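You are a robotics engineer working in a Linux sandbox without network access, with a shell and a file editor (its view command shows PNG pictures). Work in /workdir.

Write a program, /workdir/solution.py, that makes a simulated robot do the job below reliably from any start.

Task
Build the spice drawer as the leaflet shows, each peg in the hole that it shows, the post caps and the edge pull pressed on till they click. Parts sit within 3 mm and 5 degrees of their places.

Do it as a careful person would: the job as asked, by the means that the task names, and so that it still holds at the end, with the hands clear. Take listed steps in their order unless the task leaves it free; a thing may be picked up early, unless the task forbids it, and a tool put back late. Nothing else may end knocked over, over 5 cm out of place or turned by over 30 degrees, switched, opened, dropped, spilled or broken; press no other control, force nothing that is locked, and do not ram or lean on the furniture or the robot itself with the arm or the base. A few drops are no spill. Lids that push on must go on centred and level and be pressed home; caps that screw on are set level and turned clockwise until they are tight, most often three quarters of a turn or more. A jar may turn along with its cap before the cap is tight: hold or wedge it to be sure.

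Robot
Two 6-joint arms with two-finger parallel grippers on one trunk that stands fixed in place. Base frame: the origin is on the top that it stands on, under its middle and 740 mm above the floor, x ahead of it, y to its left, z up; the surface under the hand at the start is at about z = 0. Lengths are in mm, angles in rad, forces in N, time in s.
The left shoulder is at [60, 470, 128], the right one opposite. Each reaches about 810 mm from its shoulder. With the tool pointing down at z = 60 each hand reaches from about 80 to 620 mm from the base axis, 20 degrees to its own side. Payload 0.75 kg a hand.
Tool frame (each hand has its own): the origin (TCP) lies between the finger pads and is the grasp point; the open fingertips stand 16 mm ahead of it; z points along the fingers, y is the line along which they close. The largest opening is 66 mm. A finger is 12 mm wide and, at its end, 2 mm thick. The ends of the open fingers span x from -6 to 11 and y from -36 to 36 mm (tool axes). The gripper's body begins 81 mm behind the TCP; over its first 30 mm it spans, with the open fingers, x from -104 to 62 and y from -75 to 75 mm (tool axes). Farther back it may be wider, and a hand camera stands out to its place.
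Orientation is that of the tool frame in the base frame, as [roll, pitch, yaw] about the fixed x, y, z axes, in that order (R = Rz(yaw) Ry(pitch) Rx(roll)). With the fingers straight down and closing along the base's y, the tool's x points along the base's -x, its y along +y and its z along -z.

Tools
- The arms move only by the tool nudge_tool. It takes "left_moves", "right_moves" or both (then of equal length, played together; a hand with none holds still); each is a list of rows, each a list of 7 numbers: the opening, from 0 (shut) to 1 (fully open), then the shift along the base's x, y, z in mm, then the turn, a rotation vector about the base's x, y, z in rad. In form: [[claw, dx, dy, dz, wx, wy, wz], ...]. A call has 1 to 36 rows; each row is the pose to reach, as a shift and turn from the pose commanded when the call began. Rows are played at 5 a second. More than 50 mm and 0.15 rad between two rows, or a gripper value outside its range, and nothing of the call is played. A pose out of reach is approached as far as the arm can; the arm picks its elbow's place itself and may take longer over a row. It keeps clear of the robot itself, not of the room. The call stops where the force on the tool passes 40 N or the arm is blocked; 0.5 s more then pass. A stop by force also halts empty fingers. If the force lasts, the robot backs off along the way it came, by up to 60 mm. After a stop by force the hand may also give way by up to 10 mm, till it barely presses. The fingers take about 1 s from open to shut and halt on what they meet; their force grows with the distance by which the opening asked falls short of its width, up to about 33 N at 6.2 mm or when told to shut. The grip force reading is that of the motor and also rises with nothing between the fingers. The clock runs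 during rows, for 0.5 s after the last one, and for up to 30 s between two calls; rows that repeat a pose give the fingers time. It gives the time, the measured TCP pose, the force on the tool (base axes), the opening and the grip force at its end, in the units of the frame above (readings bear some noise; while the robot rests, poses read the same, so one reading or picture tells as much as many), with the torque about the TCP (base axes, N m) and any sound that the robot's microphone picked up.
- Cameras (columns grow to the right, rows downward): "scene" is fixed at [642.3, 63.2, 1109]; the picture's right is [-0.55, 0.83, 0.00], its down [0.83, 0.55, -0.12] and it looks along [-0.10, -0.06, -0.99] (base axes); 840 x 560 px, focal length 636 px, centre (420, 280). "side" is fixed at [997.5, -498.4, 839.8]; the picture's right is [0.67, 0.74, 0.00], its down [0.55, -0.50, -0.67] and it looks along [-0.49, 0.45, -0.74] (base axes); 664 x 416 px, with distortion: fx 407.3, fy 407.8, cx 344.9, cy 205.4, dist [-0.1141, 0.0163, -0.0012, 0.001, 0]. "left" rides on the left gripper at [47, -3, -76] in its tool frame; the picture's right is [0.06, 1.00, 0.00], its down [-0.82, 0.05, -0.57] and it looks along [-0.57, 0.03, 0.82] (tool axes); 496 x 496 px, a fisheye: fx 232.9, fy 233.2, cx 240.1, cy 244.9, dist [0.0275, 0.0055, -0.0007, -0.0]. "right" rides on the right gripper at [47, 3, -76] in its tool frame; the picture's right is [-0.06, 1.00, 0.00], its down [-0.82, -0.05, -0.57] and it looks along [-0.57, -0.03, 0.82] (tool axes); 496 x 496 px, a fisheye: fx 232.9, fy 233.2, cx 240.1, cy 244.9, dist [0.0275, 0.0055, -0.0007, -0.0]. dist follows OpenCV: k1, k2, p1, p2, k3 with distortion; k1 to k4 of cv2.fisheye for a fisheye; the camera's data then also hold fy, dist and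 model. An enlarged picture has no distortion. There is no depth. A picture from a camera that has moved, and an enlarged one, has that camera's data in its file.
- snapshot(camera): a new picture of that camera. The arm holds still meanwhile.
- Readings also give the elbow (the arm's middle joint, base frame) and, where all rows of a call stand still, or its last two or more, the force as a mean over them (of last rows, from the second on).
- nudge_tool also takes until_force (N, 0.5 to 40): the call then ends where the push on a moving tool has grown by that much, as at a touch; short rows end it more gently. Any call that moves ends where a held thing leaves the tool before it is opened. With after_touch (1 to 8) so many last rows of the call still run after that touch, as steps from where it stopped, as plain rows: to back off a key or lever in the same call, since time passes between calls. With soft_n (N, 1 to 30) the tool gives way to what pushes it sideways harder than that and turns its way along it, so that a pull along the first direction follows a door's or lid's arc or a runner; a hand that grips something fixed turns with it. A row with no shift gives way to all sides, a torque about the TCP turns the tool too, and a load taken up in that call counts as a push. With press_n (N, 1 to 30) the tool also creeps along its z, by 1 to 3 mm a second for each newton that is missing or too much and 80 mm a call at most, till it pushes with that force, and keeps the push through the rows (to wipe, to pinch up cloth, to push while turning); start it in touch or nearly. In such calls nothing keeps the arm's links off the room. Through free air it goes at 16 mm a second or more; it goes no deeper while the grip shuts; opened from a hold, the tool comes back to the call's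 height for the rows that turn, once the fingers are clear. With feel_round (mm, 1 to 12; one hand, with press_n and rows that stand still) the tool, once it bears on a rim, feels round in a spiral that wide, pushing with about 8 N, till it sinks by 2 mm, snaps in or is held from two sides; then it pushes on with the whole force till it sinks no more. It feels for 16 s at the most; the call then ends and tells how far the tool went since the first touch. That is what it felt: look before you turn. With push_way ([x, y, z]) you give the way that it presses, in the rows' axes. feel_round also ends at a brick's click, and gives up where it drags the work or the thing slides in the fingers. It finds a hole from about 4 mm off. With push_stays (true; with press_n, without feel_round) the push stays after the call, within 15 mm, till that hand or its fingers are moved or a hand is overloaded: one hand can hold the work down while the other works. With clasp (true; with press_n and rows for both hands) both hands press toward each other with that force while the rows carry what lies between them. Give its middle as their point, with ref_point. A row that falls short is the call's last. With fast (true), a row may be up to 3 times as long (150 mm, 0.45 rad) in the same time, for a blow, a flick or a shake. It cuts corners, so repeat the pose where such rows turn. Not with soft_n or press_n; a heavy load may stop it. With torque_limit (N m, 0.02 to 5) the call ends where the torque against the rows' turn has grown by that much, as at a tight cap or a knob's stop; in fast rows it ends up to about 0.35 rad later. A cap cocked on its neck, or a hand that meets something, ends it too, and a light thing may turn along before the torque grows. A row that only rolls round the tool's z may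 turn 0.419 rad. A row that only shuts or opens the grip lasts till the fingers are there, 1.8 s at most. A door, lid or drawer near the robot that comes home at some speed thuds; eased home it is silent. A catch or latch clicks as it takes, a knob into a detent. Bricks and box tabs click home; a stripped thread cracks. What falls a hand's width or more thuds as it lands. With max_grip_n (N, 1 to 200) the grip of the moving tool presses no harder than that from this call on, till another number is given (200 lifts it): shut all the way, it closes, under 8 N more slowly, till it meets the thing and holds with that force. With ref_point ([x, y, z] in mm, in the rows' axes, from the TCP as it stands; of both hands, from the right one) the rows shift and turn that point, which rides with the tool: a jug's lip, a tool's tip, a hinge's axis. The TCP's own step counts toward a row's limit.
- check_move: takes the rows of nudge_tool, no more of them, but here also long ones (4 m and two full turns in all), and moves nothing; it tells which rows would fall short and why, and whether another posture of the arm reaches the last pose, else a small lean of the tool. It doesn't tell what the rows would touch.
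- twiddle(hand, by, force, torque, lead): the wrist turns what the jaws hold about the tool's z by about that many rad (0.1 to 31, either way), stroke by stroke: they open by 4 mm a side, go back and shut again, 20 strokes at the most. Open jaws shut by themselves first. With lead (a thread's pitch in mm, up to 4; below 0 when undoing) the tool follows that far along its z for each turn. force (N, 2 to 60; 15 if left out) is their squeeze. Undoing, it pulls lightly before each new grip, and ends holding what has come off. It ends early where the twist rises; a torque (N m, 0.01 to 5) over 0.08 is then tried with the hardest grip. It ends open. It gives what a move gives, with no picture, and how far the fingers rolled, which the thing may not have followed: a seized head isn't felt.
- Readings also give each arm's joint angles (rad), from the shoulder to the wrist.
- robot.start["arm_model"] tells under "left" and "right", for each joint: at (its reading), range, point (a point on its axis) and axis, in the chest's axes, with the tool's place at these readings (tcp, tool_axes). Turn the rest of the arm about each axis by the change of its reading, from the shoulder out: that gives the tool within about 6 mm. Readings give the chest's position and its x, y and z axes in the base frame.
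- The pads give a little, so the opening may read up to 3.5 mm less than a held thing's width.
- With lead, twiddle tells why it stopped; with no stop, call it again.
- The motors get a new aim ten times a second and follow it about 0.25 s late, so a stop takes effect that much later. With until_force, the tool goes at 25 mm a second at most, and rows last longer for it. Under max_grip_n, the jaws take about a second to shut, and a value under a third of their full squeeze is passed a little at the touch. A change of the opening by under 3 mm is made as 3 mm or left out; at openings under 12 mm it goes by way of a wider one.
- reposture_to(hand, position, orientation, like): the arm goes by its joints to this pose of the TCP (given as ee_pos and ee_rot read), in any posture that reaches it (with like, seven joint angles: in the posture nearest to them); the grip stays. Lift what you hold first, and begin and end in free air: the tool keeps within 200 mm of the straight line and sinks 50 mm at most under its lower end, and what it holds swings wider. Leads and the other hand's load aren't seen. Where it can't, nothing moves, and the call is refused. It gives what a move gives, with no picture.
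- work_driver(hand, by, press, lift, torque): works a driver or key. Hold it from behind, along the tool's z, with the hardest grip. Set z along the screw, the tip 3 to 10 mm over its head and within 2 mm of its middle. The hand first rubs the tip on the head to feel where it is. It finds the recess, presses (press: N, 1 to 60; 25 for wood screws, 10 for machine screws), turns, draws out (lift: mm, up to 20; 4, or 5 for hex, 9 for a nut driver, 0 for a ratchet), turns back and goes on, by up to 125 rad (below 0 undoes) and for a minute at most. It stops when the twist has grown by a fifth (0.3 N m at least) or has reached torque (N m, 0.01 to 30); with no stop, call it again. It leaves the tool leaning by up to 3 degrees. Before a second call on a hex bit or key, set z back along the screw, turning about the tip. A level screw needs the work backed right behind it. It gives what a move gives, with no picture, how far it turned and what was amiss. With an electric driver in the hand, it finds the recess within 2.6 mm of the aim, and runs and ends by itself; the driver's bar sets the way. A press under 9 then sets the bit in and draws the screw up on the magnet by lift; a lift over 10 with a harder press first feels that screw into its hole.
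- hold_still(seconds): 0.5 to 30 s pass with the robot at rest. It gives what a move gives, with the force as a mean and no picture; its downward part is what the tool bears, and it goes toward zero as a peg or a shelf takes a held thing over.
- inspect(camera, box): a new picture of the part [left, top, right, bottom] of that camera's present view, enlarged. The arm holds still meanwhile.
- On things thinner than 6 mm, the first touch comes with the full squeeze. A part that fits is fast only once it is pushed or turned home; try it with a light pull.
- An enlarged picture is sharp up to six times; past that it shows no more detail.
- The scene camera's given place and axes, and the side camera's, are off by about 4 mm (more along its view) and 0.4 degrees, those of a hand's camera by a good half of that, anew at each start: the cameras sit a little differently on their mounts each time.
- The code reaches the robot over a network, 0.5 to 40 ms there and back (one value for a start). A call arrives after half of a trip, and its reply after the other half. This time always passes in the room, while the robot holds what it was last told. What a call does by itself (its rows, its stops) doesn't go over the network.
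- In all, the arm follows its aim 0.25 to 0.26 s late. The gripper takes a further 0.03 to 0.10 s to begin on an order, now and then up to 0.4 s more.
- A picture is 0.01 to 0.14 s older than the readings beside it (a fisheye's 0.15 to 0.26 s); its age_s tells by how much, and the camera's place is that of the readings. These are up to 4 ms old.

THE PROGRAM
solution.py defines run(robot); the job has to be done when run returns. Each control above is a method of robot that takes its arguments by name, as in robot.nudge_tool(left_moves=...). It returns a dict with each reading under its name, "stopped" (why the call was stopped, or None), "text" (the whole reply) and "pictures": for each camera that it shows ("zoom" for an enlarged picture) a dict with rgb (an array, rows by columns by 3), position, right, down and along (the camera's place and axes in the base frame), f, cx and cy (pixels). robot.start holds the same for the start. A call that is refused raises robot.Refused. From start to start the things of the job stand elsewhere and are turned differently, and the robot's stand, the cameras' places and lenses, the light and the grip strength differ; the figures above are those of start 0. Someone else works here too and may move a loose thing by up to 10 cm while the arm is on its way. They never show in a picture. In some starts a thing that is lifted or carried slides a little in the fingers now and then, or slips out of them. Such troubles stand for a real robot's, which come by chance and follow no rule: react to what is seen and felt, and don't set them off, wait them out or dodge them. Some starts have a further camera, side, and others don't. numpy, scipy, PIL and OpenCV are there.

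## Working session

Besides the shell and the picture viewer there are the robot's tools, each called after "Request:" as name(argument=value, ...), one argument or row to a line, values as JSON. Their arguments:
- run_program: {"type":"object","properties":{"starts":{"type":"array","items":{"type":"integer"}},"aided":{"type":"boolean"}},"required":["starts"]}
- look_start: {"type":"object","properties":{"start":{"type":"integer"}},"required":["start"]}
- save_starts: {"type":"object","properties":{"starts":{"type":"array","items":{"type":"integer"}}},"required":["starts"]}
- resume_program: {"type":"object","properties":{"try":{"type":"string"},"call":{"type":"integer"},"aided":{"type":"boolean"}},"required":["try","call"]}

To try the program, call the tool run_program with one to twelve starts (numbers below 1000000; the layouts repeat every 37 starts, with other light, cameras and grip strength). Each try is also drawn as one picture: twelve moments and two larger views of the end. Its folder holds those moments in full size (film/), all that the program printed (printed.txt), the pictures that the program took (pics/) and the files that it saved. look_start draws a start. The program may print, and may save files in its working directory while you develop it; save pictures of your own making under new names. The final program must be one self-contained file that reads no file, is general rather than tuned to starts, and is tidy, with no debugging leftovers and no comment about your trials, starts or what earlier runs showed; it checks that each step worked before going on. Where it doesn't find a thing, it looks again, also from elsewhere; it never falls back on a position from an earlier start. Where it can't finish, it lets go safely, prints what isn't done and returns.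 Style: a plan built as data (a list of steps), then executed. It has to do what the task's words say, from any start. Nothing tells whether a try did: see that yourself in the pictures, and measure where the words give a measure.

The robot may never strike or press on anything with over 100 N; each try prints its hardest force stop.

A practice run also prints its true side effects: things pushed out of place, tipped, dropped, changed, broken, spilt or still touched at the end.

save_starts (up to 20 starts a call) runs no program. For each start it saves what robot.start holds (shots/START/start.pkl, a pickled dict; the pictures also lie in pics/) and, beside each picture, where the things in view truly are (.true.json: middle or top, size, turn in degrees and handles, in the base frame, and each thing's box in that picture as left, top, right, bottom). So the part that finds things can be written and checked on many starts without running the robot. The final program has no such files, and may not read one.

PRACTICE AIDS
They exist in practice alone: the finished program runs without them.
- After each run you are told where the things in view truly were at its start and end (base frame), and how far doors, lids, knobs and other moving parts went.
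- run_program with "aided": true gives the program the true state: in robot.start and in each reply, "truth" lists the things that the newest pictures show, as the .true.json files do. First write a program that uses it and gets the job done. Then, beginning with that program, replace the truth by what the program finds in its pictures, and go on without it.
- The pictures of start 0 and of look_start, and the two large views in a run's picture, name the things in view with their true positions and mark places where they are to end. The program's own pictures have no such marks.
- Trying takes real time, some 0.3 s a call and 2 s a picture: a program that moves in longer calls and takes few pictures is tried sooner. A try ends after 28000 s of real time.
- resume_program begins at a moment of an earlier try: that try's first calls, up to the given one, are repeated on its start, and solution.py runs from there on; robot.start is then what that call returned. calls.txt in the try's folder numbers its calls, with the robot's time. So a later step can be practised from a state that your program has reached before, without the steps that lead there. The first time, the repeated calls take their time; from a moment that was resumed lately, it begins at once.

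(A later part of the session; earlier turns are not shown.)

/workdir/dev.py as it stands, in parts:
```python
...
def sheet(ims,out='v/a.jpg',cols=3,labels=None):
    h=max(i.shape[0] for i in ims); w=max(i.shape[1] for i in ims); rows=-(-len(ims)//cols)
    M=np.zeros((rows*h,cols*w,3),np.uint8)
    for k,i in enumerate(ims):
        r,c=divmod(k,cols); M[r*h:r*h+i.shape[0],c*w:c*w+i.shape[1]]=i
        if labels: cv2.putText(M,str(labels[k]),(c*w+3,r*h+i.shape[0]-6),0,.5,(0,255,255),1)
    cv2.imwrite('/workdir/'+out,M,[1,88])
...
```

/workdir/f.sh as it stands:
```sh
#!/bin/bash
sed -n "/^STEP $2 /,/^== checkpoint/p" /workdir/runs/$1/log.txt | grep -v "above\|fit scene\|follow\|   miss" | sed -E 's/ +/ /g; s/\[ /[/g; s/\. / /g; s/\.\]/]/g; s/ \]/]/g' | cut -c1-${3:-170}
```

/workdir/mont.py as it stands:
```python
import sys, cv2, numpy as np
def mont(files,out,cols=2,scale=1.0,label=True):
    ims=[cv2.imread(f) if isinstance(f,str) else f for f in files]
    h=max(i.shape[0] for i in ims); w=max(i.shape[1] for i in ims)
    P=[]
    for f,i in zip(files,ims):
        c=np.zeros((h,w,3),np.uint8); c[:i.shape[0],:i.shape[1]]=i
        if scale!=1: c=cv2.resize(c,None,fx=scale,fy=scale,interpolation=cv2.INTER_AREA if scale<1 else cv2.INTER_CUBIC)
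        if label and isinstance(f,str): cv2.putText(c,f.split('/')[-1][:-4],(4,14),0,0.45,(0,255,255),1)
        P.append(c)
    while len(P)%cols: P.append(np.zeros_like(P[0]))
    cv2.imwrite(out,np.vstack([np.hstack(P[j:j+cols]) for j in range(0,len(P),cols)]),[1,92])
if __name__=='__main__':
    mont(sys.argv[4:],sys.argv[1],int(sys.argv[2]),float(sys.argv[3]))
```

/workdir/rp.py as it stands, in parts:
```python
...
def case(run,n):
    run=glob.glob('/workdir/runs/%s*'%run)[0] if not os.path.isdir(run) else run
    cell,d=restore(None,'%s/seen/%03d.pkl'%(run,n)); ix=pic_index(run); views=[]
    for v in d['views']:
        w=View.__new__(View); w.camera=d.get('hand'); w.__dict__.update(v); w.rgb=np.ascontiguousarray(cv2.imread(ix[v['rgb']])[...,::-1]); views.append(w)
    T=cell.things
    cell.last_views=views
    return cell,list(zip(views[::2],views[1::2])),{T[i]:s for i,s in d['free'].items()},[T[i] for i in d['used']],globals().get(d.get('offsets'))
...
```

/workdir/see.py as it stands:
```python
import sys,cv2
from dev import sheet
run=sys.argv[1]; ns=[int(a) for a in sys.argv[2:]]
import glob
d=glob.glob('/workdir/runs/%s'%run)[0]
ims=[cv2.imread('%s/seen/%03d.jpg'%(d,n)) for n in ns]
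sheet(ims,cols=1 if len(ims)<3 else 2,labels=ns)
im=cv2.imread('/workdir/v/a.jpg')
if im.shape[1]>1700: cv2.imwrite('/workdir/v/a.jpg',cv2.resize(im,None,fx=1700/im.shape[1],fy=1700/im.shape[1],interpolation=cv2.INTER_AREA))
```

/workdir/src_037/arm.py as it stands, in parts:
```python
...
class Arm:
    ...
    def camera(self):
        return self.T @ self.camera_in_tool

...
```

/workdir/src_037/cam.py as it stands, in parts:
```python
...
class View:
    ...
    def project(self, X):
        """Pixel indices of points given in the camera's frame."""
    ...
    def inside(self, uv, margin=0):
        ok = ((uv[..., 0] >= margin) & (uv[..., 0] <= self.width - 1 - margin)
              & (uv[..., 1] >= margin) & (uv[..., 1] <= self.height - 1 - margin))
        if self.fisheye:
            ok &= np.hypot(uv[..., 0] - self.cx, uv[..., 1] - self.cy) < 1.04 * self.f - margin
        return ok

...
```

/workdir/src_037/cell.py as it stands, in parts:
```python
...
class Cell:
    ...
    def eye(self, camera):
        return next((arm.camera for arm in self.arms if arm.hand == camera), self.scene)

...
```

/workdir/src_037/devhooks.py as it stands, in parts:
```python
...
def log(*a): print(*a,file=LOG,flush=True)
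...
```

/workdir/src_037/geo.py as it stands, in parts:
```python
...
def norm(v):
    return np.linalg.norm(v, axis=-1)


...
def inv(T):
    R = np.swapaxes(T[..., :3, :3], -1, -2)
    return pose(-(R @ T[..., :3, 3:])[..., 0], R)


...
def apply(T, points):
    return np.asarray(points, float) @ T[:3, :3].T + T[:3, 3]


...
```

```bash
cd /workdir; for s in 53 54 55 56 57 58 59 60 61 62 63 64; do echo "=== $s"; grep -E "^STEP|TROUBLE" runs/038_start$s/log.txt | sed -E 's/ on the drawer bottom//; s/STEP ([0-9]+) .*/S\1/; s/TROUBLE /\n   T: /' | tr '\n' ' ' | sed 's/ *T: /\n   T: /g'; echo; done
```

```text
=== 53
S0 S1 S2 S3 S4 S5 S6 S7 S8 S9 S10 S11
   T: the oak front panel didn't go home call 736
   T: the oak front panel has slid too far in the fingers call 755 S12 S13
   T: the long divider didn't go home call 1013
   T: the long divider didn't go home call 1077 S14 S15 S16
   T: the fingers didn't close on the cap call 1437 S17 S18 S19
   T: there is no way to get a cap to its place call 1661
   T: there is no way to get a cap to its place call 1707
   T: there is no way to get a cap to its place call 1718
   T: there is no way to get a cap to its place call 1729
   T: there is no way to get a cap to its place call 1740
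   T: there is no way to get a cap to its place call 1751 
=== 54
S0 S1 S2 S3 S4 S5 S6
   T: the post has slid too far in the fingers call 399 S7 S8 S9 S10 S11 S12 S13
   T: the long divider didn't go home call 1037
   T: the fingers didn't close on the long divider call 1071
   T: the fingers didn't close on the long divider call 1103
   T: the fingers didn't close on the long divider call 1139 S14
   T: the short divider didn't find its way in call 1372
   T: the short divider didn't find its way in call 1463 S15 S16 S17 S18
   T: the cap isn't where it was call 1801
   T: the cap didn't slip over its seat call 1847 S19 S20
   T: there is no way to get a edge pull to its place call 1990
   T: the edge pull slipped out of the fingers call 2062
   T: the edge pull wasn't found call 2102
   T: the edge pull wasn't found call 2137
   T: the edge pull wasn't found call 2172
   T: the edge pull wasn't found call 2207 
=== 55
S0 S1 S2 S3 S4 S5 S6 S7 S8 S9 S10
   T: things aren't where they were call 609 S11 S12 S13
   T: the long divider didn't go home call 995 S14 S15
   T: the short divider didn't go home call 1256
   T: things aren't where they were call 1374
   T: things aren't where they were call 1431
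   T: things aren't where they were call 1449
   T: the cap didn't slip over its seat call 1480
   T: the cap didn't slip over its seat call 1512 
=== 56

=== 57
S0 S1 S2 S3 S4 S5 S6 S7 S8
   T: the arms met something as they slid the drawer call 594
   T: the arms met something as they slid the drawer call 665
   T: the arms met something as they slid the drawer call 731 S9 S10 S11 S12 S13 S14 S15 S16 S17
   T: there is no way to get a cap to its place call 1543
   T: the arms met something as they slid the drawer call 1607 S18 S19 S20
   T: the edge pull slipped out of the fingers call 1889
   T: the edge pull wasn't found call 1974
   T: the arms met something as they slid the drawer call 2063
   T: there is no way to get a edge pull to its place call 2099
   T: there is no way to get a edge pull to its place call 2109
   T: there is no way to get a edge pull to its place call 2119 
=== 58
S0
   T: the peg didn't stay in its place call 105 S1 S2 S3
   T: there is no way to get a peg to its place call 372
   T: there is no way to get a peg to its place call 384
   T: there is no way to get a peg to its place call 396
   T: there is no way to get a peg to its place call 408
   T: there is no way to get a peg to its place call 420
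   T: there is no way to get a peg to its place call 432 
=== 59
S0 S1 S2 S3 S4 S5 S6 S7 S8 S9 S10 S11
   T: the oak front panel stands the other way round call 671
   T: the fingers didn't close on the oak front panel call 698
   T: no clear way for the right arm call 711
   T: nudge_tool was refused: row 8 steps farther than a row can; nothing moved call 712
   T: nudge_tool was refused: row 8 steps farther than a row can; nothing moved call 713
   T: nudge_tool was refused: row 8 steps farther than a row can; nothing moved call 714 
=== 60
S0 S1 S2 S3 S4 S5 S6 S7 S8 S9 S10 S11
   T: the oak front panel stands the other way round call 680 S12
   T: the fingers didn't close on the back panel call 814 S13
   T: the long divider didn't go home call 997
   T: the long divider didn't go home call 1097
   T: the long divider didn't go home call 1197
   T: the long divider didn't go home call 1283
   T: the long divider didn't go home call 1376 S14 S15 S16
   T: the fingers didn't close on the cap call 1753 S17 S18 S19 S20
   T: the edge pull slipped out of the fingers call 2050
   T: there is no way to get a edge pull to its place call 2071
   T: there is no way to get a edge pull to its place call 2081
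   T: there is no way to get a edge pull to its place call 2091
   T: there is no way to get a edge pull to its place call 2101
   T: there is no way to get a edge pull to its place call 2111 
=== 61
S0 S1 S2 S3 S4 S5 S6 S7 S8 S9 S10 S11
   T: the oak front panel didn't go home call 818
   T: the oak front panel has slid too far in the fingers call 837 S12 S13
   T: the right arm met something call 1067
   T: there is no way to get a long divider to its place call 1154
   T: there is no way to get a long divider to its place call 1255
   T: there is no way to get a long divider to its place call 1267
   T: there is no way to get a long divider to its place call 1308
   T: there is no way to get a long divider to its place call 1320 
=== 62
S0 S1 S2 S3 S4 S5
   T: the post didn't find its hole call 452
   T: the post didn't find its hole call 570
   T: the post didn't find its hole call 678
   T: the post didn't find its hole call 782
   T: the post didn't find its hole call 900 S6 S7 S8 S9
   T: the ribbed side panel didn't go home call 1268 S10 S11
   T: the oak front panel didn't go home call 1500 S12 S13 S14 S15 S16
   T: the fingers didn't close on the cap call 1959 S17 S18
   T: the cap didn't slip over its seat call 2126
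   T: the cap didn't slip over its seat call 2159 S19
   T: there is no way to get a cap to its place call 2213
   T: there is no way to get a cap to its place call 2224
   T: there is no way to get a cap to its place call 2235
   T: there is no way to get a cap to its place call 2246
   T: there is no way to get a cap to its place call 2257
   T: there is no way to get a cap to its place call 2268 
=== 63
S0 S1 S2 S3 S4 S5 S6 S7 S8 S9 S10 S11 S12
   T: the fingers didn't close on the back panel call 829
   T: the fingers didn't close on the back panel call 857
   T: the fingers didn't close on the back panel call 882
   T: the fingers didn't close on the back panel call 906
   T: the fingers didn't close on the back panel call 930
   T: the fingers didn't close on the back panel call 956 
=== 64
S0 S1 S2 S3 S4 S5 S6 S7 S8 S9 S10 S11
   T: the oak front panel didn't go home call 742 S12 S13
   T: the long divider didn't go home call 991
   T: the long divider didn't go home call 1083
   T: the long divider didn't go home call 1207
   T: the long divider didn't go home call 1290
   T: the long divider didn't go home call 1423
   T: things aren't where they were call 1457 
```

```bash
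cd /workdir; ./f.sh 038_start53 13 200 | head -120
```

```text
STEP 13 the long divider at (-2, 0) on the drawer bottom
 route 2.7 [564.9 -390.2 9] [('r', array([3 , 0 , 52.2]), 'h180 p0.52 r1')]
 #198 hand r drawer 0.75/89 long 0.86/576 [0.1 0.4 0.1 0.2 -0 0.1] err[-9.7 -5.1 0.1] camr [1 -1.3 1 0.2 0 -0.1]
 ribs long divider [71.9 -3.4]
 #199 hand r drawer 0.82/72 long 0.83/535 [-0.1 -0.2 0.1 -0.2 -0 -0.1] err[-9.6 -5.2 0.1] camr [-0.5 -0.3 -0.6 -0.1 0 0]
 closed r 5.0 off [0.4 -0.2 -0.4 0.1 0 0.2] F 32.6
 watch 3.1 [-4.5 255.8 113.1] y [-0.2 -1 0]
 #200 hand r l drawer 0.70/54 long 0.80/756 [0.7 -0.4 0.3 -0 0.6 -0] err[-8.7 -4.9 0.2] camr [3.3 -0.5 0.6 -0.2 -0.6 -0.4] caml [-0.2 -0.8 -1.3 -0.2 0 0.1]
 look [1.8 2.6 104.3] tilt [-0.1 -0 0.3] F [-1.5 -1.9 -1.3] call 968
 lined [-1 0.9 72.1] tilt [0.3 2.4 0.2] F [-2.1 -3 -1.4] call 970
 #201 hand r l drawer 0.64/27 long 0.83/713 [0.1 -0.1 0.2 0.4 0.1 -0] err[-8.3 -4.9 0.6] camr [-0.5 -0.6 -0.1 -0.1 0 0.2] caml [-0.9 0.1 -0.1 -0 0.1 0.1]
 look [-1.5 0.5 72.3] tilt [0.7 2.5 -0.1] F [-2.1 -3 -1.4] call 974
 lined [-2.1 -0.9 73.1] tilt [0 2.6 0.1] F [-2.2 -3.1 -1] call 976
 felt [-1.2 1.1 63.4] tilt [0.3 2.4 0] F [3 4.1 0.3] call 977
 #202 hand r l drawer 0.65/27 long 0.81/854 [-0.3 -0 0.2 0.1 -0.4 -0] err[-7.7 -4.1 0.1] camr [-0.5 0.8 -0.1 0.2 0.1 0] caml [0.1 0.3 0.4 0.1 -0.1 -0]
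 look [-0.9 0.7 64.1] tilt [0.5 2.3 -0.1] F [3 4.1 0.3] call 981
 lined [0.3 0 76] tilt [-0.5 3 -0.2] F [-2.3 -3.5 -0.2] call 984
 #203 hand r l drawer 0.70/53 long 0.80/932 [-0.3 0.1 -0.1 0.3 0 -0.1] err[-7.7 -5.1 0.3] camr [1 -0.3 0.2 -0.1 -0.2 -0.1] caml [0.2 -0 -0.1 -0 -0 -0]
 look [-0.1 0.8 75.6] tilt [-0.4 2.9 -0.1] F [-2.3 -3.5 -0.2] call 988
 lined [2.3 0.6 72.2] tilt [0 2.9 -0] F [-3 -4.1 -1.2] call 990
 felt [3.9 3.1 64.2] tilt [0.8 1.4 -0.4] F [-2.2 -4.5 -0.8] call 991
 #204 hand r l drawer 0.63/88 long 0.78/835 [0.1 0 -0.1 0.1 0.3 -0] err[-8.5 -3.9 0.9] post 0.37/86 camr [-0.6 0.7 -1.2 0.1 -0.1 -0.2] caml [-0.8 -0.9 -1.1 -0.3 0.1 0.2]
 look [4.1 2 66] tilt [0.7 1.8 -0.3] F [-2.2 -4.5 -0.8] call 995
 lined [-0.3 -0.1 55.7] tilt [0.1 2.5 0.1] F [-2.5 -2.5 -0.5] call 998
 #205 hand r l drawer 0.64/28 long 0.79/798 [-0.3 0.1 0.6 0.1 -0.4 0.2] err[-8.1 -4.6 0.1] camr [-0.5 -0.1 1.6 0 0.4 0.3] caml [0.1 0.3 0.7 0.1 0.2 -0.1]
 look [-0.4 0.5 55.4] tilt [0.6 2.1 0] F [-2.5 -2.5 -0.5] call 1002
 lined [-1.1 -1.2 54.4] tilt [0.1 2.2 -0.1] F [-3.1 -4.3 -0.3] call 1004
 lined [-3.6 1.6 57.2] tilt [-0.1 2.9 0.2] F [-3.9 -3.5 -0.3] call 1006
 lined [-3.4 -1.3 56.5] tilt [-0.3 2.9 -0.1] F [-2.3 -3.2 1.2] call 1008
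 felt [0.5 0.3 46] tilt [0.6 2.7 0.2] F [-0.4 0.5 2.5] call 1009
 #206 hand r l drawer 0.60/28 long 0.81/749 [-0.7 0 -1.2 -0 6.1 0.2] err[-7.6 -4.5 0.6] camr [0.7 1 -0.6 0.6 -0.3 -0.1] caml [0.1 -1 1.7 0.3 -0.2 0.2]
 look [-6.7 0.6 34.2] tilt [0.3 9.5 0.3] F [-0.4 0.5 2.5] call 1013
TROUBLE the long divider didn't go home call 1013
 route 2.1 [314.4 -506.7 273.3] [('r', array([3.1, 0.3, 52.1]), 'h-178 p0.41 r1')]
 watch 3.6 [61.8 248.2 113.1] y [-0.2 -1 -0]
 #214 hand r l drawer 0.75/85 long 0.77/881 [1.7 -0 -0.1 -0.1 2.5 -0.4] err[-8.1 -5 -0.5] camr [2.2 -0.7 0.6 -0.2 -0.4 -0.3] caml [-1.4 0.9 -0.5 0.2 0 0.2]
 look [-0.4 -0.7 109.6] tilt [-0.5 2.4 -0.1] F [-3 -2.6 -0.6] call 1032
 lined [-1.6 0.9 72.9] tilt [0.1 2.3 0] F [-1.2 -1.5 0] call 1034
 #215 hand r l drawer 0.76/34 long 0.83/935 [-0.2 -0.1 -0.1 -0.3 -0.1 0.1] err[-8 -5.5 0.1] camr [0.6 -0.2 -0.3 -0.1 -0.2 -0.1] caml [0.2 -0.6 0.1 -0.1 0 0]
 look [-1.7 0.9 73.3] tilt [-0.5 2.2 0.2] F [-1.2 -1.5 0] call 1038
 lined [-2 -0.8 74.2] tilt [-0.1 2.5 0.1] F [-2.7 -4.1 -1.1] call 1040
 felt [-0.9 1.4 61.3] tilt [0.7 2.8 0.3] F [4.8 5 -0.1] call 1041
 #216 hand r l drawer 0.75/28 long 0.82/696 [-0.8 0 0.1 -0.1 -0.5 -0] err[-7.7 -4.7 0.9] camr [-0.7 1.4 -0.3 0.6 0.2 0.1] caml [-0.2 -0.1 -0.5 -0 0 0.1]
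 look [-1.3 0.8 61.8] tilt [0.8 2.9 0.1] F [4.8 5 -0.1] call 1045
 lined [0.7 1.1 73.4] tilt [0 3.1 -0.3] F [-4.3 -4.3 -2] call 1048
 #217 hand r l drawer 0.68/59 long 0.82/854 [-0.3 0 0.1 0.4 0.1 -0] err[-7.7 -5.5 -0.2] camr [1 -0.1 1.1 -0 -0.2 -0.1] caml [-0.2 -0.8 -0.1 -0.1 0 0]
 look [0.6 1.9 72.5] tilt [0.3 3.2 -0.3] F [-4.3 -4.3 -2] call 1052
 lined [3.4 -0.8 72.9] tilt [0 2.6 0.2] F [-3.4 -4.7 -1.8] call 1054
 felt [3.6 1.2 65.7] tilt [0.3 1.6 -0.1] F [-2.8 -2.3 -1.1] call 1055
 #218 hand r l drawer 0.57/65 long 0.81/851 [-0.4 0 0.7 0 -0.5 0] err[-7.9 -4.6 0.3] camr [-0.3 1.1 0.4 0.4 0 0.1] caml [-1 -0.1 -0.6 -0.2 0.2 0.1]
 look [3.7 1.3 66.1] tilt [0.4 1.5 -0.2] F [-2.8 -2.3 -1.1] call 1059
 lined [-0.1 0.9 53.5] tilt [0.2 2.4 0] F [-3.1 -4.5 -1] call 1062
 #219 hand r l drawer 0.75/28 long 0.80/771 [0.1 0.1 0 0 0.4 0.1] err[-7.5 -4.9 0.8] camr [-0.9 -0.9 -0.1 -0.4 0.2 0.1] caml [0.4 0.6 0.6 0.2 -0.1 0]
 look [-0.3 0.8 53.5] tilt [0.5 2.4 0.1] F [-3.1 -4.5 -1] call 1066
 lined [-3.1 0 57.9] tilt [-0.3 2.7 -0.2] F [-4.6 -4.4 0.3] call 1068
 lined [-2.2 -1.9 55.7] tilt [-0.3 3 0] F [-1.9 -1.1 1.4] call 1070
 lined [-2.7 -0.5 56.2] tilt [-0 2.2 -0.1] F [-4 -3.7 1.3] call 1072
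 felt [-1.3 0.8 47.7] tilt [0.5 2.9 0.3] F [3.7 5.2 3.2] call 1073
 #220 hand r l drawer 0.75/25 long 0.82/716 [0.4 -0 -0.4 -0 5.4 -0.1] err[-7.3 -4.7 1] camr [-0.1 0.2 -0.4 0.1 0 -0.1] caml [0.6 -0.1 -0.2 -0 -0.1 -0.2]
 look [-6.2 0.6 38.4] tilt [0.5 8.4 0.2] F [3.7 5.2 3.2] call 1077
TROUBLE the long divider didn't go home call 1077
 watch 1.7 [-156.7 85.2 128.6] y [-0.7 0.6 0.4]
 #228 hand r l long 0.73/1152 [0.1 0.3 0.4 -0.5 0.4 -0.4] err[-7.1 -4 0.2]
 route 6.3 [385.5 111.2 170.2] [('r', array([1.3, -0.1, 51.9]), 'h-179 p0.28 r1'), ('l', array([-8.3, 0 , 7.2]), 'h180 p2.49 r0'), ('r', array([3 , 0 , 52.2]), 'h180 p0.52 r1')]
 #229 hand l long 0.72/629 [0.5 -0.3 -0.2 0.1 0 -0.1] err[-6.7 -3.4 0.4]
 #230 hand l long 0.71/674 [0.2 -0.1 -0.3 0.1 -0.1 0.4] err[-7 -3.4 -0.1]
 closed l 5.0 off [-0.9 0.3 0.3 0.2 -0.1 -0.1] F 33.0
 #231 hand r long 0.72/651 [0.3 -0.5 0.4 0.1 -0 0.3] err[-8.3 -2.7 0.4]
 #232 hand r long 0.69/548 [-0.7 1.1 -0.2 0.2 -0.1 -0.9] err[-6.3 -1.6 0.4]
 closed r 5.0 off [0.9 -0.4 -0.1 -0.2 0 -0.3] F 33.0
 watch 3.1 [51.3 208.8 45] y [-0.2 -1 0]
 #233 hand r l drawer 0.72/40 long 0.78/750 [1.1 -0.2 1.1 0.7 -0.1 -0.2] err[-8.4 -5.5 0.5] camr [2.9 -0.9 0.7 -0.2 -0.5 -0.2] caml [-0.4 0.4 -0.7 0.2 -0 0.1]
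 look [1.1 0.1 111.5] tilt [0.1 -0.2 0.2] F [-2 -3.3 -0.6] call 1134
 lined [-1.5 0.4 72.1] tilt [0.2 2.3 0.1] F [-1.5 -4.3 -1.1] call 1136
 #234 hand r l drawer 0.68/15 long 0.80/740 [-1.4 -0.1 -0.2 0.1 0.2 0.1] err[-7.5 -4.5 0.3] camr [-0.4 0 -0.2 0 -0 0.1] caml [0.1 -0.7 -0.4 -0.2 -0 -0]
 look [-3.2 0 71.8] tilt [0.3 2.5 0.2] F [-1.5 -4.3 -1.1] call 1140
 lined [-2.7 -0.2 74.3] tilt [-0.2 2.8 -0.1] F [-0.6 -3 0.6] call 1142
 felt [-0.7 1.5 63] tilt [0.5 2.5 0.3] F [0.2 0.8 0.2] call 1143
 #235 hand r l drawer 0.65/15 long 0.79/728 [0.2 -0 0.3 0.4 -0.3 0] err[-7.4 -5.2 0.8] camr [-0.2 0.7 0 0.3 0 0] caml [0.2 -0.1 -0 -0 0 -0]
 look [-0.5 1.8 63.2] tilt [0.9 2.6 0.3] F [0.2 0.8 0.2] call 1147
 lined [0.7 0.8 74.1] tilt [-0.4 2.9 -0.3] F [-3.4 -2.7 -0.4] call 1150
 #236 hand r l drawer 0.67/40 long 0.82/824 [0 0 -0 -0.4 -0.1 -0] err[-8.1 -5.2 0.4] camr [1.1 0.6 0.5 0.1 -0.2 -0.1] caml [0.3 -0.2 0.2 -0 -0.1 0.1]
 look [1.3 1 73.6] tilt [-0.9 2.9 -0.1] F [-3.4 -2.7 -0.4] call 1154
 lined [3.1 -0.7 72.6] tilt [0 3.1 0.1] F [-2 -3 0] call 1156
 felt [3.9 1.9 64.7] tilt [0.5 1.2 -0.1] F [-1.9 -3.4 -2] call 1157
 #237 hand r l drawer 0.55/42 long 0.82/911 [-0.6 0 0.3 -0 -0.1 0] err[-7.9 -5.1 -0.2] camr [-0.2 1 0.2 0.3 0 -0] caml [-0.2 0.4 0 0.1 0 -0]
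 look [3.7 1.6 65.2] tilt [0.5 1.4 -0.1] F [-1.9 -3.4 -2] call 1161
 lined [0.5 -0.1 54.5] tilt [0.3 1.9 0] F [-2.7 -4.6 -1] call 1164
 #238 hand r l drawer 0.65/16 long 0.81/810 [-0.6 0.1 -0.3 0 -0 0.2] err[-7 -5.6 0.3] camr [0.2 -0.5 0.2 -0.1 0 0] caml [0.7 -1.3 0.7 -0.1 -0.1 0.1]
 look [-0.4 0.6 54.1] tilt [0.3 1.8 0.2] F [-2.7 -4.6 -1] call 1168
 lined [-2.4 -0.6 56.7] tilt [-0.2 2.7 0.2] F [-3.2 -4 -0.8] call 1170
 lined [-3.4 0.7 56.6] tilt [-0.1 2.8 -0.2] F [-2.8 -4.3 1.8] call 1172
 lined [-1.5 -0.1 53.7] tilt [0.2 2.2 0.1] F [-4.3 -4.2 -1.1] call 1174
 felt [-0.1 1.8 44.2] tilt [0.5 2.6 -0] F [1.6 2.7 -1] call 1175
 #239 hand r l drawer 0.63/16 long 0.82/756 [1.3 0 0.1 0.1 -0.7 0.1] err[-8.5 -5 0.1] camr [-1.2 0.3 -0 0.1 0.3 0.2] caml [-0.4 0.5 -0.3 0 0.1 -0]
 look [1.9 1.2 45.6] tilt [0.9 2 -0.1] F [1.6 2.7 -1] call 1179
 lined [0.8 0.7 55.2] tilt [-0 3.2 -0.2] F [-2.7 -1.7 -0.5] call 1182
 #240 hand r l drawer 0.57/44 long 0.83/894 [-0.1 -0.1 0.2 -0.1 -0.2 -0.2] err[-8.7 -5.1 -0.1] camr [1.2 -0 -0.3 -0.1 -0.3 -0.3] caml [-0.3 0.4 0 0.1 -0.1 -0.1]
 look [0.9 0.8 55.3] tilt [-0.4 3 -0.1] F [-2.7 -1.7 -0.5] call 1186
 lined [3.3 1 54.9] tilt [0.2 2.8 -0.1] F [-3.1 -4 -1] call 1188
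 lined [1.7 -0.1 55.1] tilt [0.2 2.7 0.2] F [-3.2 -4 -0.3] call 1190
 felt [1.4 0.6 52.7] tilt [-0.2 2.1 -0.1] F [0 -0.9 3.2] call 1191
 felt [1.6 1 52.1] tilt [-0.2 2 -0.2] F [-0.2 -0.1 2.6] call 1192
 felt [2.9 1.4 47.4] tilt [-0.1 1.5 -0.2] F [1.1 0.9 -0.3] call 1193
 #241 hand r l drawer 0.59/45 long 0.83/865 [-0.3 0 -0 0 0.1 0.1] err[-7.9 -5 0.7] camr [-0.4 -0.1 -0 -0.1 0.1 0.2] caml [0.1 -0.1 0 -0 -0 0]
 look [2.6 1.5 47.4] tilt [0.1 1.5 -0.3] F [1.1 0.9 -0.3] call 1197
 lower [1.1 0.4 22.7] tilt [-0.2 0 0.1] F [0.2 0.3 1.2] call 1199
 lower [0.6 0.1 9.2] tilt [-0.2 -0.1 -0] F [0.5 -1.7 0.9] call 1200
 #242 hand r l drawer 0.74/37 long 0.80/634 [0.4 0.1 -0.1 -0 1.4 -0.1] err[-7.2 -4.8 -0] camr [-0.4 -0.6 0.1 -0.4 0.2 -0.1] caml [-1 0.2 -0.2 0 0.2 0.1]
 look [0.2 0.3 7.3] tilt [0 1 -0] F [0.5 -1.7 0.9] call 1204
 #243 hand r l drawer 0.64/52 long 0.85/566 [0 0.5 -0.5 0.7 0 0.2] err[-7.5 -4.7 -0.5] camr [-0.5 0.1 -0 0.2 -0.1 0.1] caml [-0.1 0.1 0.2 0.1 -0 -0]
 seat long divider 0.85/566 [0 0.5 -0.5 0.7 0 0.2]
== checkpoint 14 call 1213 robot time 1829.5 real 2856 cpu 412
```

```bash
cd /workdir; ls runs/038_start53/pics | sed -E 's/^[0-9]+_//' | sort | uniq -c; cat > t.sh <<'EOF'
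#!/bin/bash
# t.sh RUN CALL [before] [width]: the log lines that lead up to the trouble at that call
grep -v "above\|fit scene\|follow\|   miss" /workdir/runs/$1/log.txt | grep -B ${3:-14} -A ${5:-0} "TROUBLE.*call $2\$" | sed -E 's/ cam[lr] \[[^]]*\]//g; s/ +/ /g; s/\[ /[/g; s/\. / /g; s/\.\]/]/g; s/ \]/]/g' | cut -c1-${4:-170}
EOF
chmod +x t.sh; ./t.sh 038_start53 736 26; echo; ./t.sh 038_start61 818 12; echo; ./t.sh 038_start62 1500 12; echo; ./t.sh 038_start64 742 12; echo; ./t.sh 038_start62 1268 12
```

```text
    179 left.json
    179 left.png
    175 right.json
    175 right.png
     13 scene.json
     13 scene.png
      1 side.json
      1 side.png
    510 zoom.json
    510 zoom.png
 felt [1.3 -0.3 77.9] tilt [-0 -2.5 0.1] F [5.6 1.5 -1.7] call 695
 felt [2.2 0.5 77.7] tilt [0.1 -2.5 0.3] F [-4.3 -1.6 -1.3] call 696
 felt [1.1 -0.8 76.1] tilt [0.1 -2.5 -0] F [7.7 1.5 -0.9] call 697
 #150 hand r l drawer 0.74/223 oak 0.82/808 [0.1 0.1 0.4 0.4 -2.1 0] err[-5.4 -4.4 -0.8]
 look [-0.5 -1 78.6] tilt [-0.1 -0.3 0.1] F [7.7 1.5 -0.9] call 701
 felt [-0.4 -0.3 74.5] tilt [0.2 -2.2 0.1] F [-3.6 -1.4 -2.7] call 702
 #151 hand r l drawer 0.73/222 oak 0.79/840 [1.2 0.2 0.2 0.3 -0.6 0.3] err[-5.6 -4 -0.7]
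 look [-1.5 -1.3 75.2] tilt [0 -1.5 0.7] F [-3.6 -1.4 -2.7] call 706
 lined [-2 -0.4 86.3] tilt [-0.1 -2.8 0.3] F [-4.6 -2.4 -3.3] call 709
 #152 hand r l drawer 0.72/216 oak 0.78/877 [-0.5 -0.1 -1.8 0.2 0.2 -0] err[-4.3 -4.7 -0.8]
 look [-2.4 -1.5 85.7] tilt [-0.4 -2.7 0.1] F [-4.6 -2.4 -3.3] call 713
 lined [-5.3 -2.9 82.8] tilt [-0.5 -2.6 -0.3] F [-2.5 -1.9 -2.5] call 715
 lined [-2.9 -1.5 82.8] tilt [-0.2 -2.3 -0] F [-3.3 -2 -2.2] call 717
 lined [-4.7 -2.5 84.2] tilt [-0.2 -2.6 -0.4] F [-2.3 -2 -2.9] call 719
 felt [-3 -0.5 79.1] tilt [0.2 -1.5 -0] F [-1.2 -2.3 -0.9] call 720
 felt [-2.7 0.5 79.3] tilt [0.1 -1.6 0.2] F [-0.3 -2.6 -0.4] call 721
 felt [-2.8 0.9 78.6] tilt [0.1 -1.5 0.3] F [3.6 0.1 0.9] call 722
 felt [-2.7 0.8 78.1] tilt [0.2 -1.5 0.2] F [-1 -1.7 -2.1] call 723
 felt [-3 0.7 77.5] tilt [0.5 -1.5 0] F [6.4 0.9 -0.6] call 724
 #153 hand r l drawer 0.73/259 oak 0.76/879 [-0.3 0.1 0.8 1 0.3 0.7] err[-6.2 -4.1 -0.9]
 look [-1.7 2.6 79.5] tilt [-0.8 -2.1 0.7] F [6.4 0.9 -0.6] call 728
 felt [-5 0.4 75.7] tilt [0.3 -1.2 0.1] F [-2.6 -1.8 -0.4] call 729
 #154 hand r l drawer 0.77/277 oak 0.75/875 [0.5 0.1 -0.2 0.5 0.6 0.1] err[-5.6 -4.6 -1.1]
 look [-4.9 -0.3 76.9] tilt [-0.2 -1.9 0.2] F [-2.6 -1.8 -0.4] call 733
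 lower [2.3 -1 58.7] tilt [-0.4 -0.5 -0] F [3.4 -0.1 3.1] call 735
 lower [4.9 -1.4 44.2] tilt [-0.6 -1 0.1] F [2 -0.5 6.7] call 736
TROUBLE the oak front panel didn't go home call 736

 felt [-2.6 0.1 77.3] tilt [0.1 -1.6 -0.1] F [6 1.3 1] call 800
 #177 hand r l drawer 0.81/188 oak 0.68/949 [0.2 -0.1 0.9 0.3 0 1.3] err[9.1 3.3 -1.1]
 look [-2.7 3.8 78.7] tilt [-0.3 -1.8 1.1] F [6 1.3 1] call 804
 felt [-3.7 -2.2 78.3] tilt [-0.4 -1.6 -0.3] F [0.2 -1.6 -1.1] call 805
 felt [-4.6 -1.5 75.6] tilt [-0.2 -1.4 -0] F [6.8 1.3 -1.9] call 806
 #178 hand r l drawer 0.73/198 oak 0.66/955 [-1.8 0 -2.1 -0.2 1.3 0] err[8.9 4 -1.2]
 look [-3.1 -2.1 78.5] tilt [-0.2 -2.3 -0.3] F [6.8 1.3 -1.9] call 810
 felt [-5.1 -0.7 75.1] tilt [-0.3 -1.5 -0.1] F [-0.9 -0.7 -0.2] call 811
 #179 hand r l drawer 0.77/194 oak 0.71/1095 [2 -0.1 1.2 0.7 0.6 0.2] err[8.3 3.5 -1.1]
 look [-4.9 0.2 76.5] tilt [-0.8 -2.2 0.3] F [-0.9 -0.7 -0.2] call 815
 lower [2.2 -1.5 57.2] tilt [-0.8 -0.5 0.1] F [3.1 0.5 2.4] call 817
 lower [5 -1.4 43.6] tilt [-1.2 -1.2 -0.3] F [3.8 0.9 5.6] call 818
TROUBLE the oak front panel didn't go home call 818

 lined [-2.4 -0 83] tilt [0.2 -2.7 0.1] F [-1.9 -2.9 -1.8] call 1483
 felt [-3.3 1.4 79.2] tilt [-0 -1.6 0.4] F [0.4 -0.8 -0.2] call 1484
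 felt [-2.4 1.1 78.3] tilt [-0.1 -1.6 0.3] F [0.4 -1.5 0.2] call 1485
 felt [-2.9 1.3 76.6] tilt [-0 -1.4 0.3] F [3.6 0.1 1.5] call 1486
 #281 hand r l drawer 0.81/255 oak 0.80/1041 [0.1 0.1 0.1 0.8 1.1 0.8] err[6.8 5.8 -0.8]
 look [-2.1 2.2 79.5] tilt [-0.7 -2.6 1.2] F [3.6 0.1 1.5] call 1490
 felt [-4.5 -0.9 75.8] tilt [-0.2 -1.3 -0] F [0.8 -0.1 -1.8] call 1491
 #282 hand r l drawer 0.79/275 oak 0.81/1210 [0.3 0 -0.4 0.4 1.4 0.5] err[7 5.3 -1.4]
 look [-3.3 -0.5 79.3] tilt [-0.5 -2.8 0.4] F [0.8 -0.1 -1.8] call 1495
 felt [-5.7 0 71.9] tilt [-0.2 -0.9 0.4] F [7.8 0.7 -1.2] call 1496
 #283 hand r l drawer 0.78/290 oak 0.81/1199 [-0.2 0.1 -0.2 0.1 -0.4 0.4] err[6.8 4.9 -1]
 look [-6.1 0.9 71] tilt [-0.4 -0.5 0.6] F [7.8 0.7 -1.2] call 1500
TROUBLE the oak front panel didn't go home call 1500

 lined [-2.5 -1.7 85.4] tilt [-0.2 -2.6 0.1] F [-4.3 -2.6 -2.1] call 724
 #147 hand r l drawer 0.76/178 oak 0.80/885 [-1.8 -0.1 -1.3 0 0.2 -0] err[5 1.4 -0.2]
 look [-1.9 -2.7 85.1] tilt [-0.3 -2.6 -0.3] F [-4.3 -2.6 -2.1] call 728
 lined [-2.5 -2.1 82.8] tilt [0.3 -2.2 -0.4] F [-0.9 -0.8 -1.8] call 730
 lined [-3.5 -0.8 83.9] tilt [-0.3 -2.6 -0.1] F [-4.7 -2.2 -1.6] call 732
 felt [-3 2.2 76.8] tilt [-0 -1.4 0.5] F [-0.7 -1.9 -1.5] call 733
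 #148 hand r l drawer 0.76/212 oak 0.78/919 [1.1 0.1 0.5 0.7 0 0] err[4.4 2 -0.7]
 look [-3 2.2 76.5] tilt [-0.5 -1.5 0.8] F [-0.7 -1.9 -1.5] call 737
 lower [-0.9 -1.2 53.3] tilt [-0.3 0.1 0.4] F [1 -0.2 0.6] call 739
 lower [-1.3 -1.5 34.4] tilt [-0.4 0.1 0.3] F [-0.4 -2.3 1.3] call 740
 lower [-1.2 -2.4 21.1] tilt [-0.3 -0.5 -0.2] F [-5.1 -7.4 6.5] call 741
 lower [-1.9 -4.1 12.8] tilt [-0.2 -0.9 -0.2] F [-7.7 -9.7 9.2] call 742
TROUBLE the oak front panel didn't go home call 742

 #241 hand r l drawer 0.90/235 ribbed 0.81/912 [-0.4 -0.2 0.4 -0.3 0.3 -0] err[3.7 5.1 0.7]
 look [2.3 0.4 82.5] tilt [0.4 -2.3 -0.1] F [0.7 -0.4 0] call 1249
 felt [0.5 -1.9 73.9] tilt [-0.5 -2.3 0.3] F [0.2 0.1 0.6] call 1250
 #242 hand r l drawer 0.87/241 ribbed 0.80/901 [0.9 -0.1 -0.1 -0.2 -0.2 0] err[4 5.8 0.6]
 look [0.9 -1 73.9] tilt [-0.2 -2.6 0.1] F [0.2 0.1 0.6] call 1254
 lined [-2.2 0.6 84.6] tilt [0.1 -3 0.2] F [-2.5 -1.3 -2.3] call 1257
 #243 hand r l drawer 0.89/377 ribbed 0.80/1013 [-1 0.1 1 0.3 -0.5 -0.1] err[4.8 5.4 0.6]
 look [-1.6 -0.2 83.4] tilt [-0.3 -2.7 0.1] F [-2.5 -1.3 -2.3] call 1261
 lined [-2.8 0.7 82.7] tilt [-0.1 -2.8 0.2] F [-2.6 -1.6 -1.4] call 1263
 felt [-4.3 -3.2 75.5] tilt [-0.3 -1 -0.3] F [-0.8 -1.4 -1] call 1264
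 #244 hand r l drawer 0.78/389 ribbed 0.72/1015 [0.1 0 -0.3 0.1 -0.8 0] err[3.1 9.5 2.2]
 look [-6.7 -0.7 76.4] tilt [-1.2 -0.6 -0.8] F [-0.8 -1.4 -1] call 1268
TROUBLE the ribbed side panel didn't go home call 1268
```

```bash
cd /workdir; ./t.sh 038_start53 736 48 | head -24; ./t.sh 038_start53 755 8;  ./py see.py 038_start53 154 
```

```text
 lower [-1.2 1.1 1.7] tilt [0.2 -0.2 0.6] F [0.2 -0.3 1.3] call 646
 #142 hand l r drawer 0.79/290 plain 0.73/461 [0 -0 0.4 -0.3 -0.1 -0.2] err[-6.8 -4.6 0.8]
 look [-1.1 0.1 0.7] tilt [-0.2 0 0.3] F [1.1 -0.3 5.1] call 651
 #143 hand l r drawer 0.81/287 plain 0.76/548 [-0.1 -0.5 -0.1 -0.7 0.5 0.4] err[-8.1 -3.6 -0.1]
 seat plain side panel 0.76/548 [-0.1 -0.5 -0.1 -0.7 0.5 0.4]
== checkpoint 11 call 661 robot time 1001.1 real 1449 cpu 205
STEP 11 the oak front panel at (108, 0) on the drawer bottom
 route 2.0 [365.5 -389.1 9] [('r', array([-52.2, 0 , 64.7]), 'h0 p0.79 r1')]
 #146 hand r drawer 0.82/73 oak 0.91/464 [0.7 -0.4 0.1 0.1 0.1 0.1] err[-8.5 -3.4 0.1]
 ribs oak front panel [28.3 -3.3]
 #147 hand r drawer 0.79/82 oak 0.87/501 [-0.3 -0 0.1 -0.1 0.1 0] err[-8.5 -3.7 0.2]
 closed r 15.4 off [0.2 0.6 -1.2 -0.3 -0.1 -0.1] F 32.9
 watch 3.9 [-176.4 96.7 88.7] y [1 -0.2 -0]
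 #148 hand r l drawer 0.76/222 oak 0.78/726 [0.2 -0.2 -0.8 0.5 0.4 -0.1] err[-6.5 -4.5 0.5]
 look [1.6 -1.9 122.5] tilt [-1 -0.4 0.1] F [-4.8 -2.4 -3.8] call 681
 lined [0.2 -2 83] tilt [-0.4 -2.1 -0.3] F [6.3 2 -1] call 683
 #149 hand r l drawer 0.75/215 oak 0.81/778 [0.3 0.1 -0.1 0.7 -0.1 -0.2] err[-5.2 -4.6 -0.3]
 look [0.1 -4.2 82.5] tilt [-1 -2.1 -0.3] F [6.3 2 -1] call 687
 lined [3.8 1.2 83.5] tilt [0.1 -2.3 0] F [5.9 2.5 -1.6] call 689
 lined [0.2 -1.1 83.4] tilt [0.1 -2.1 -0.2] F [5.1 1.7 -1.9] call 691
 lined [3.2 1.7 82.3] tilt [0.1 -2.1 0.2] F [6.6 3 -1.8] call 693
 felt [2.3 -0 78.6] tilt [-0.3 -2.7 0.2] F [5.8 2.7 0.5] call 694
 felt [1.3 -0.3 77.9] tilt [-0 -2.5 0.1] F [5.6 1.5 -1.7] call 695
 felt [2.2 0.5 77.7] tilt [0.1 -2.5 0.3] F [-4.3 -1.6 -1.3] call 696
 look [-4.9 -0.3 76.9] tilt [-0.2 -1.9 0.2] F [-2.6 -1.8 -0.4] call 733
 lower [2.3 -1 58.7] tilt [-0.4 -0.5 -0] F [3.4 -0.1 3.1] call 735
 lower [4.9 -1.4 44.2] tilt [-0.6 -1 0.1] F [2 -0.5 6.7] call 736
TROUBLE the oak front panel didn't go home call 736
 route 0.4 [312.6 -505 240.5] [('r', array([-50.1, 0.1, 65.1]), 'h2 p0.81 r1')]
 watch 3.6 [-176.4 96.7 88.7] y [1 -0.2 -0.1]
 #162 hand r l drawer 0.80/268 oak 0.69/856 [2.5 0.1 3.5 0.4 -15.3 -0.2] err[-6.4 -9.4 -0.1]
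 look [-19.9 -0.1 114.1] tilt [-0.5 15 0.9] F [-3 -1.7 -2.9] call 755
TROUBLE the oak front panel has slid too far in the fingers call 755
```

View /workdir/v/a.jpg

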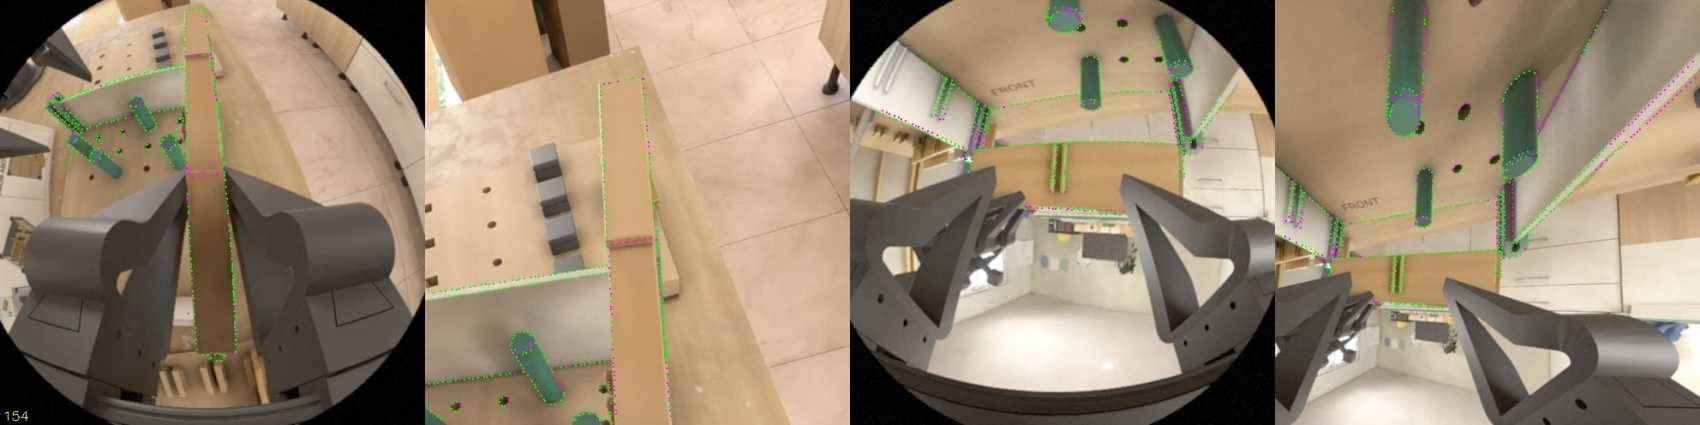

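```bash
cd /workdir; cat > crop.py <<'EOF'
"""crop.py RUN 'x y z' half n1 n2 ... : crops round a point of the drawer frame, from all views of the dumps"""
import sys
from rp import *
from dev import sheet
run=sys.argv[1]; P=np.array([float(a) for a in sys.argv[2].split()]); half=float(sys.argv[3]); ims=[]; lab=[]
for n in sys.argv[4:]:
    cell,pairs,free,used,off=case(run,int(n))
    for pair in pairs:
        best=None
        for v in pair:
            X=apply(inv(cell.eye(v.camera)),apply(cell.board.T,P)); uv=v.project(X)
            if X[2]>10 and v.inside(uv,8): best=v,uv,half*v.f/norm(X)
        if best:
            v,uv,r=best; k=170/r
            M=np.array([[k,0,170-k*uv[0]],[0,k,170-k*uv[1]]])
            ims.append(cv2.warpAffine((255*(v.rgb[...,::-1]/255.)**.7).astype(np.uint8),M,(340,340),flags=cv2.INTER_CUBIC)); lab.append(n+v.camera[0])
sheet(ims,cols=5,labels=lab)
EOF
./py crop.py 038_start53 "108 -120 80" 35 149 150 151 152 153 154
```

```text
(no output)
```

View /workdir/v/a.jpg

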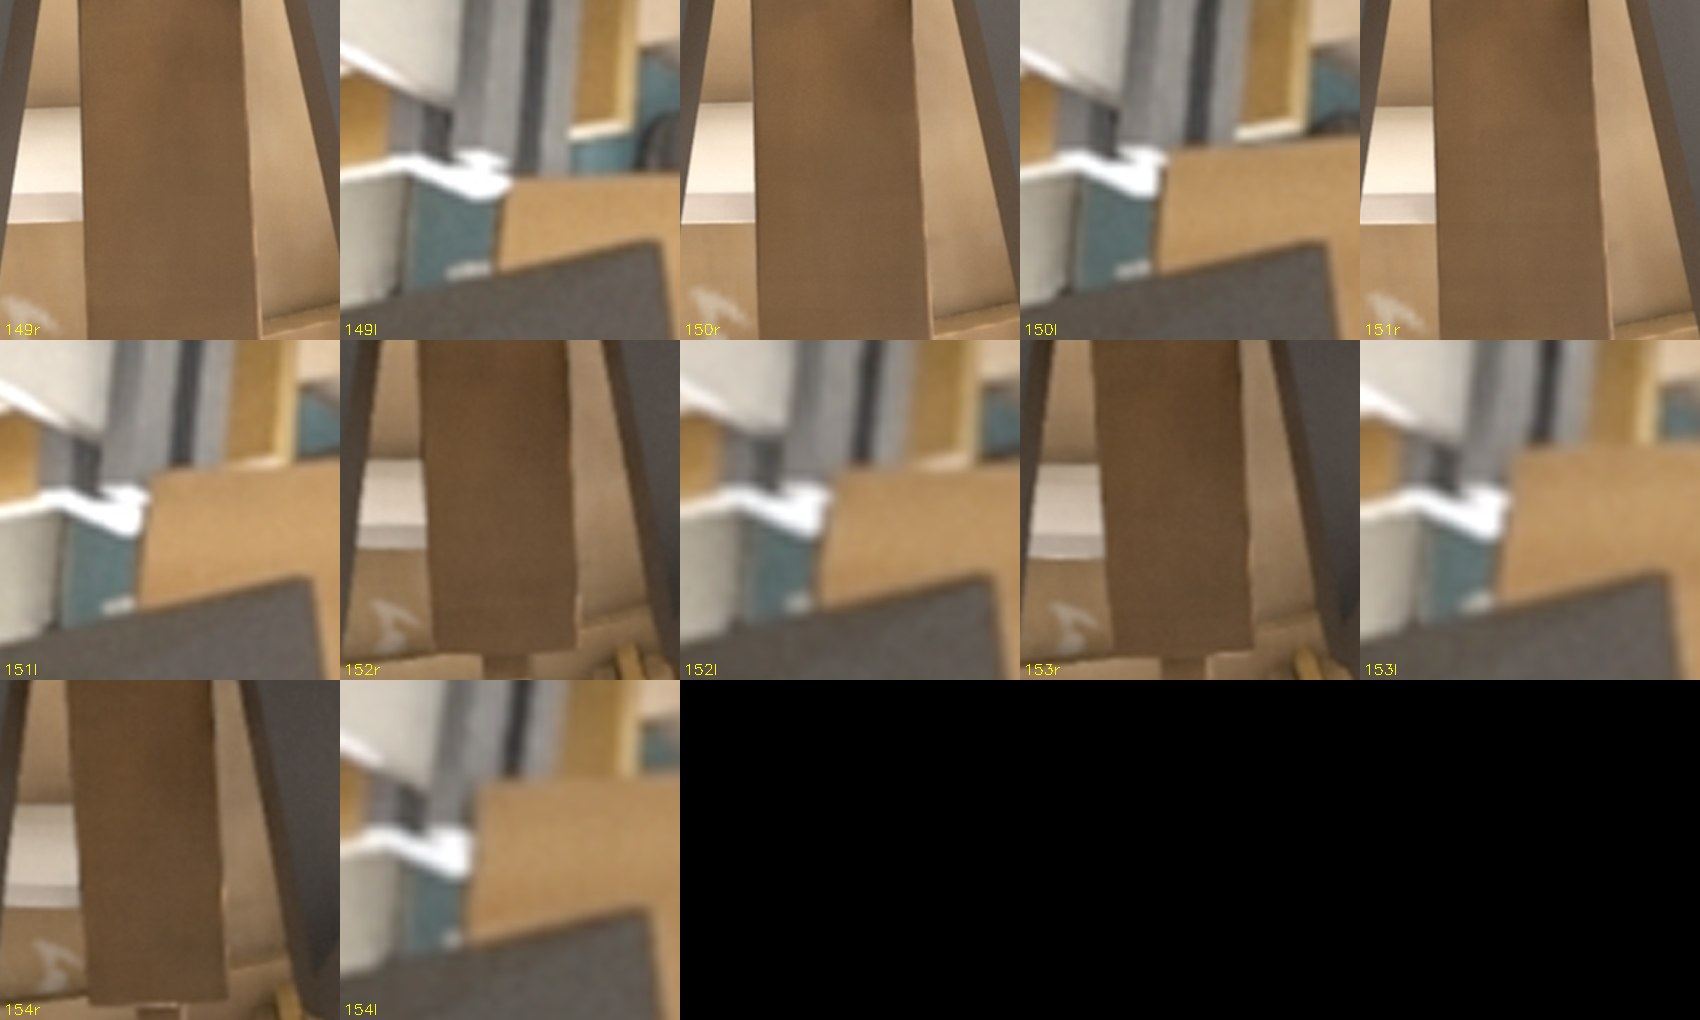

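```bash
cd /workdir; ./py crop.py 038_start53 "108 120 80" 30 149 150 151 152 153 154
```

```text
(no output)
```

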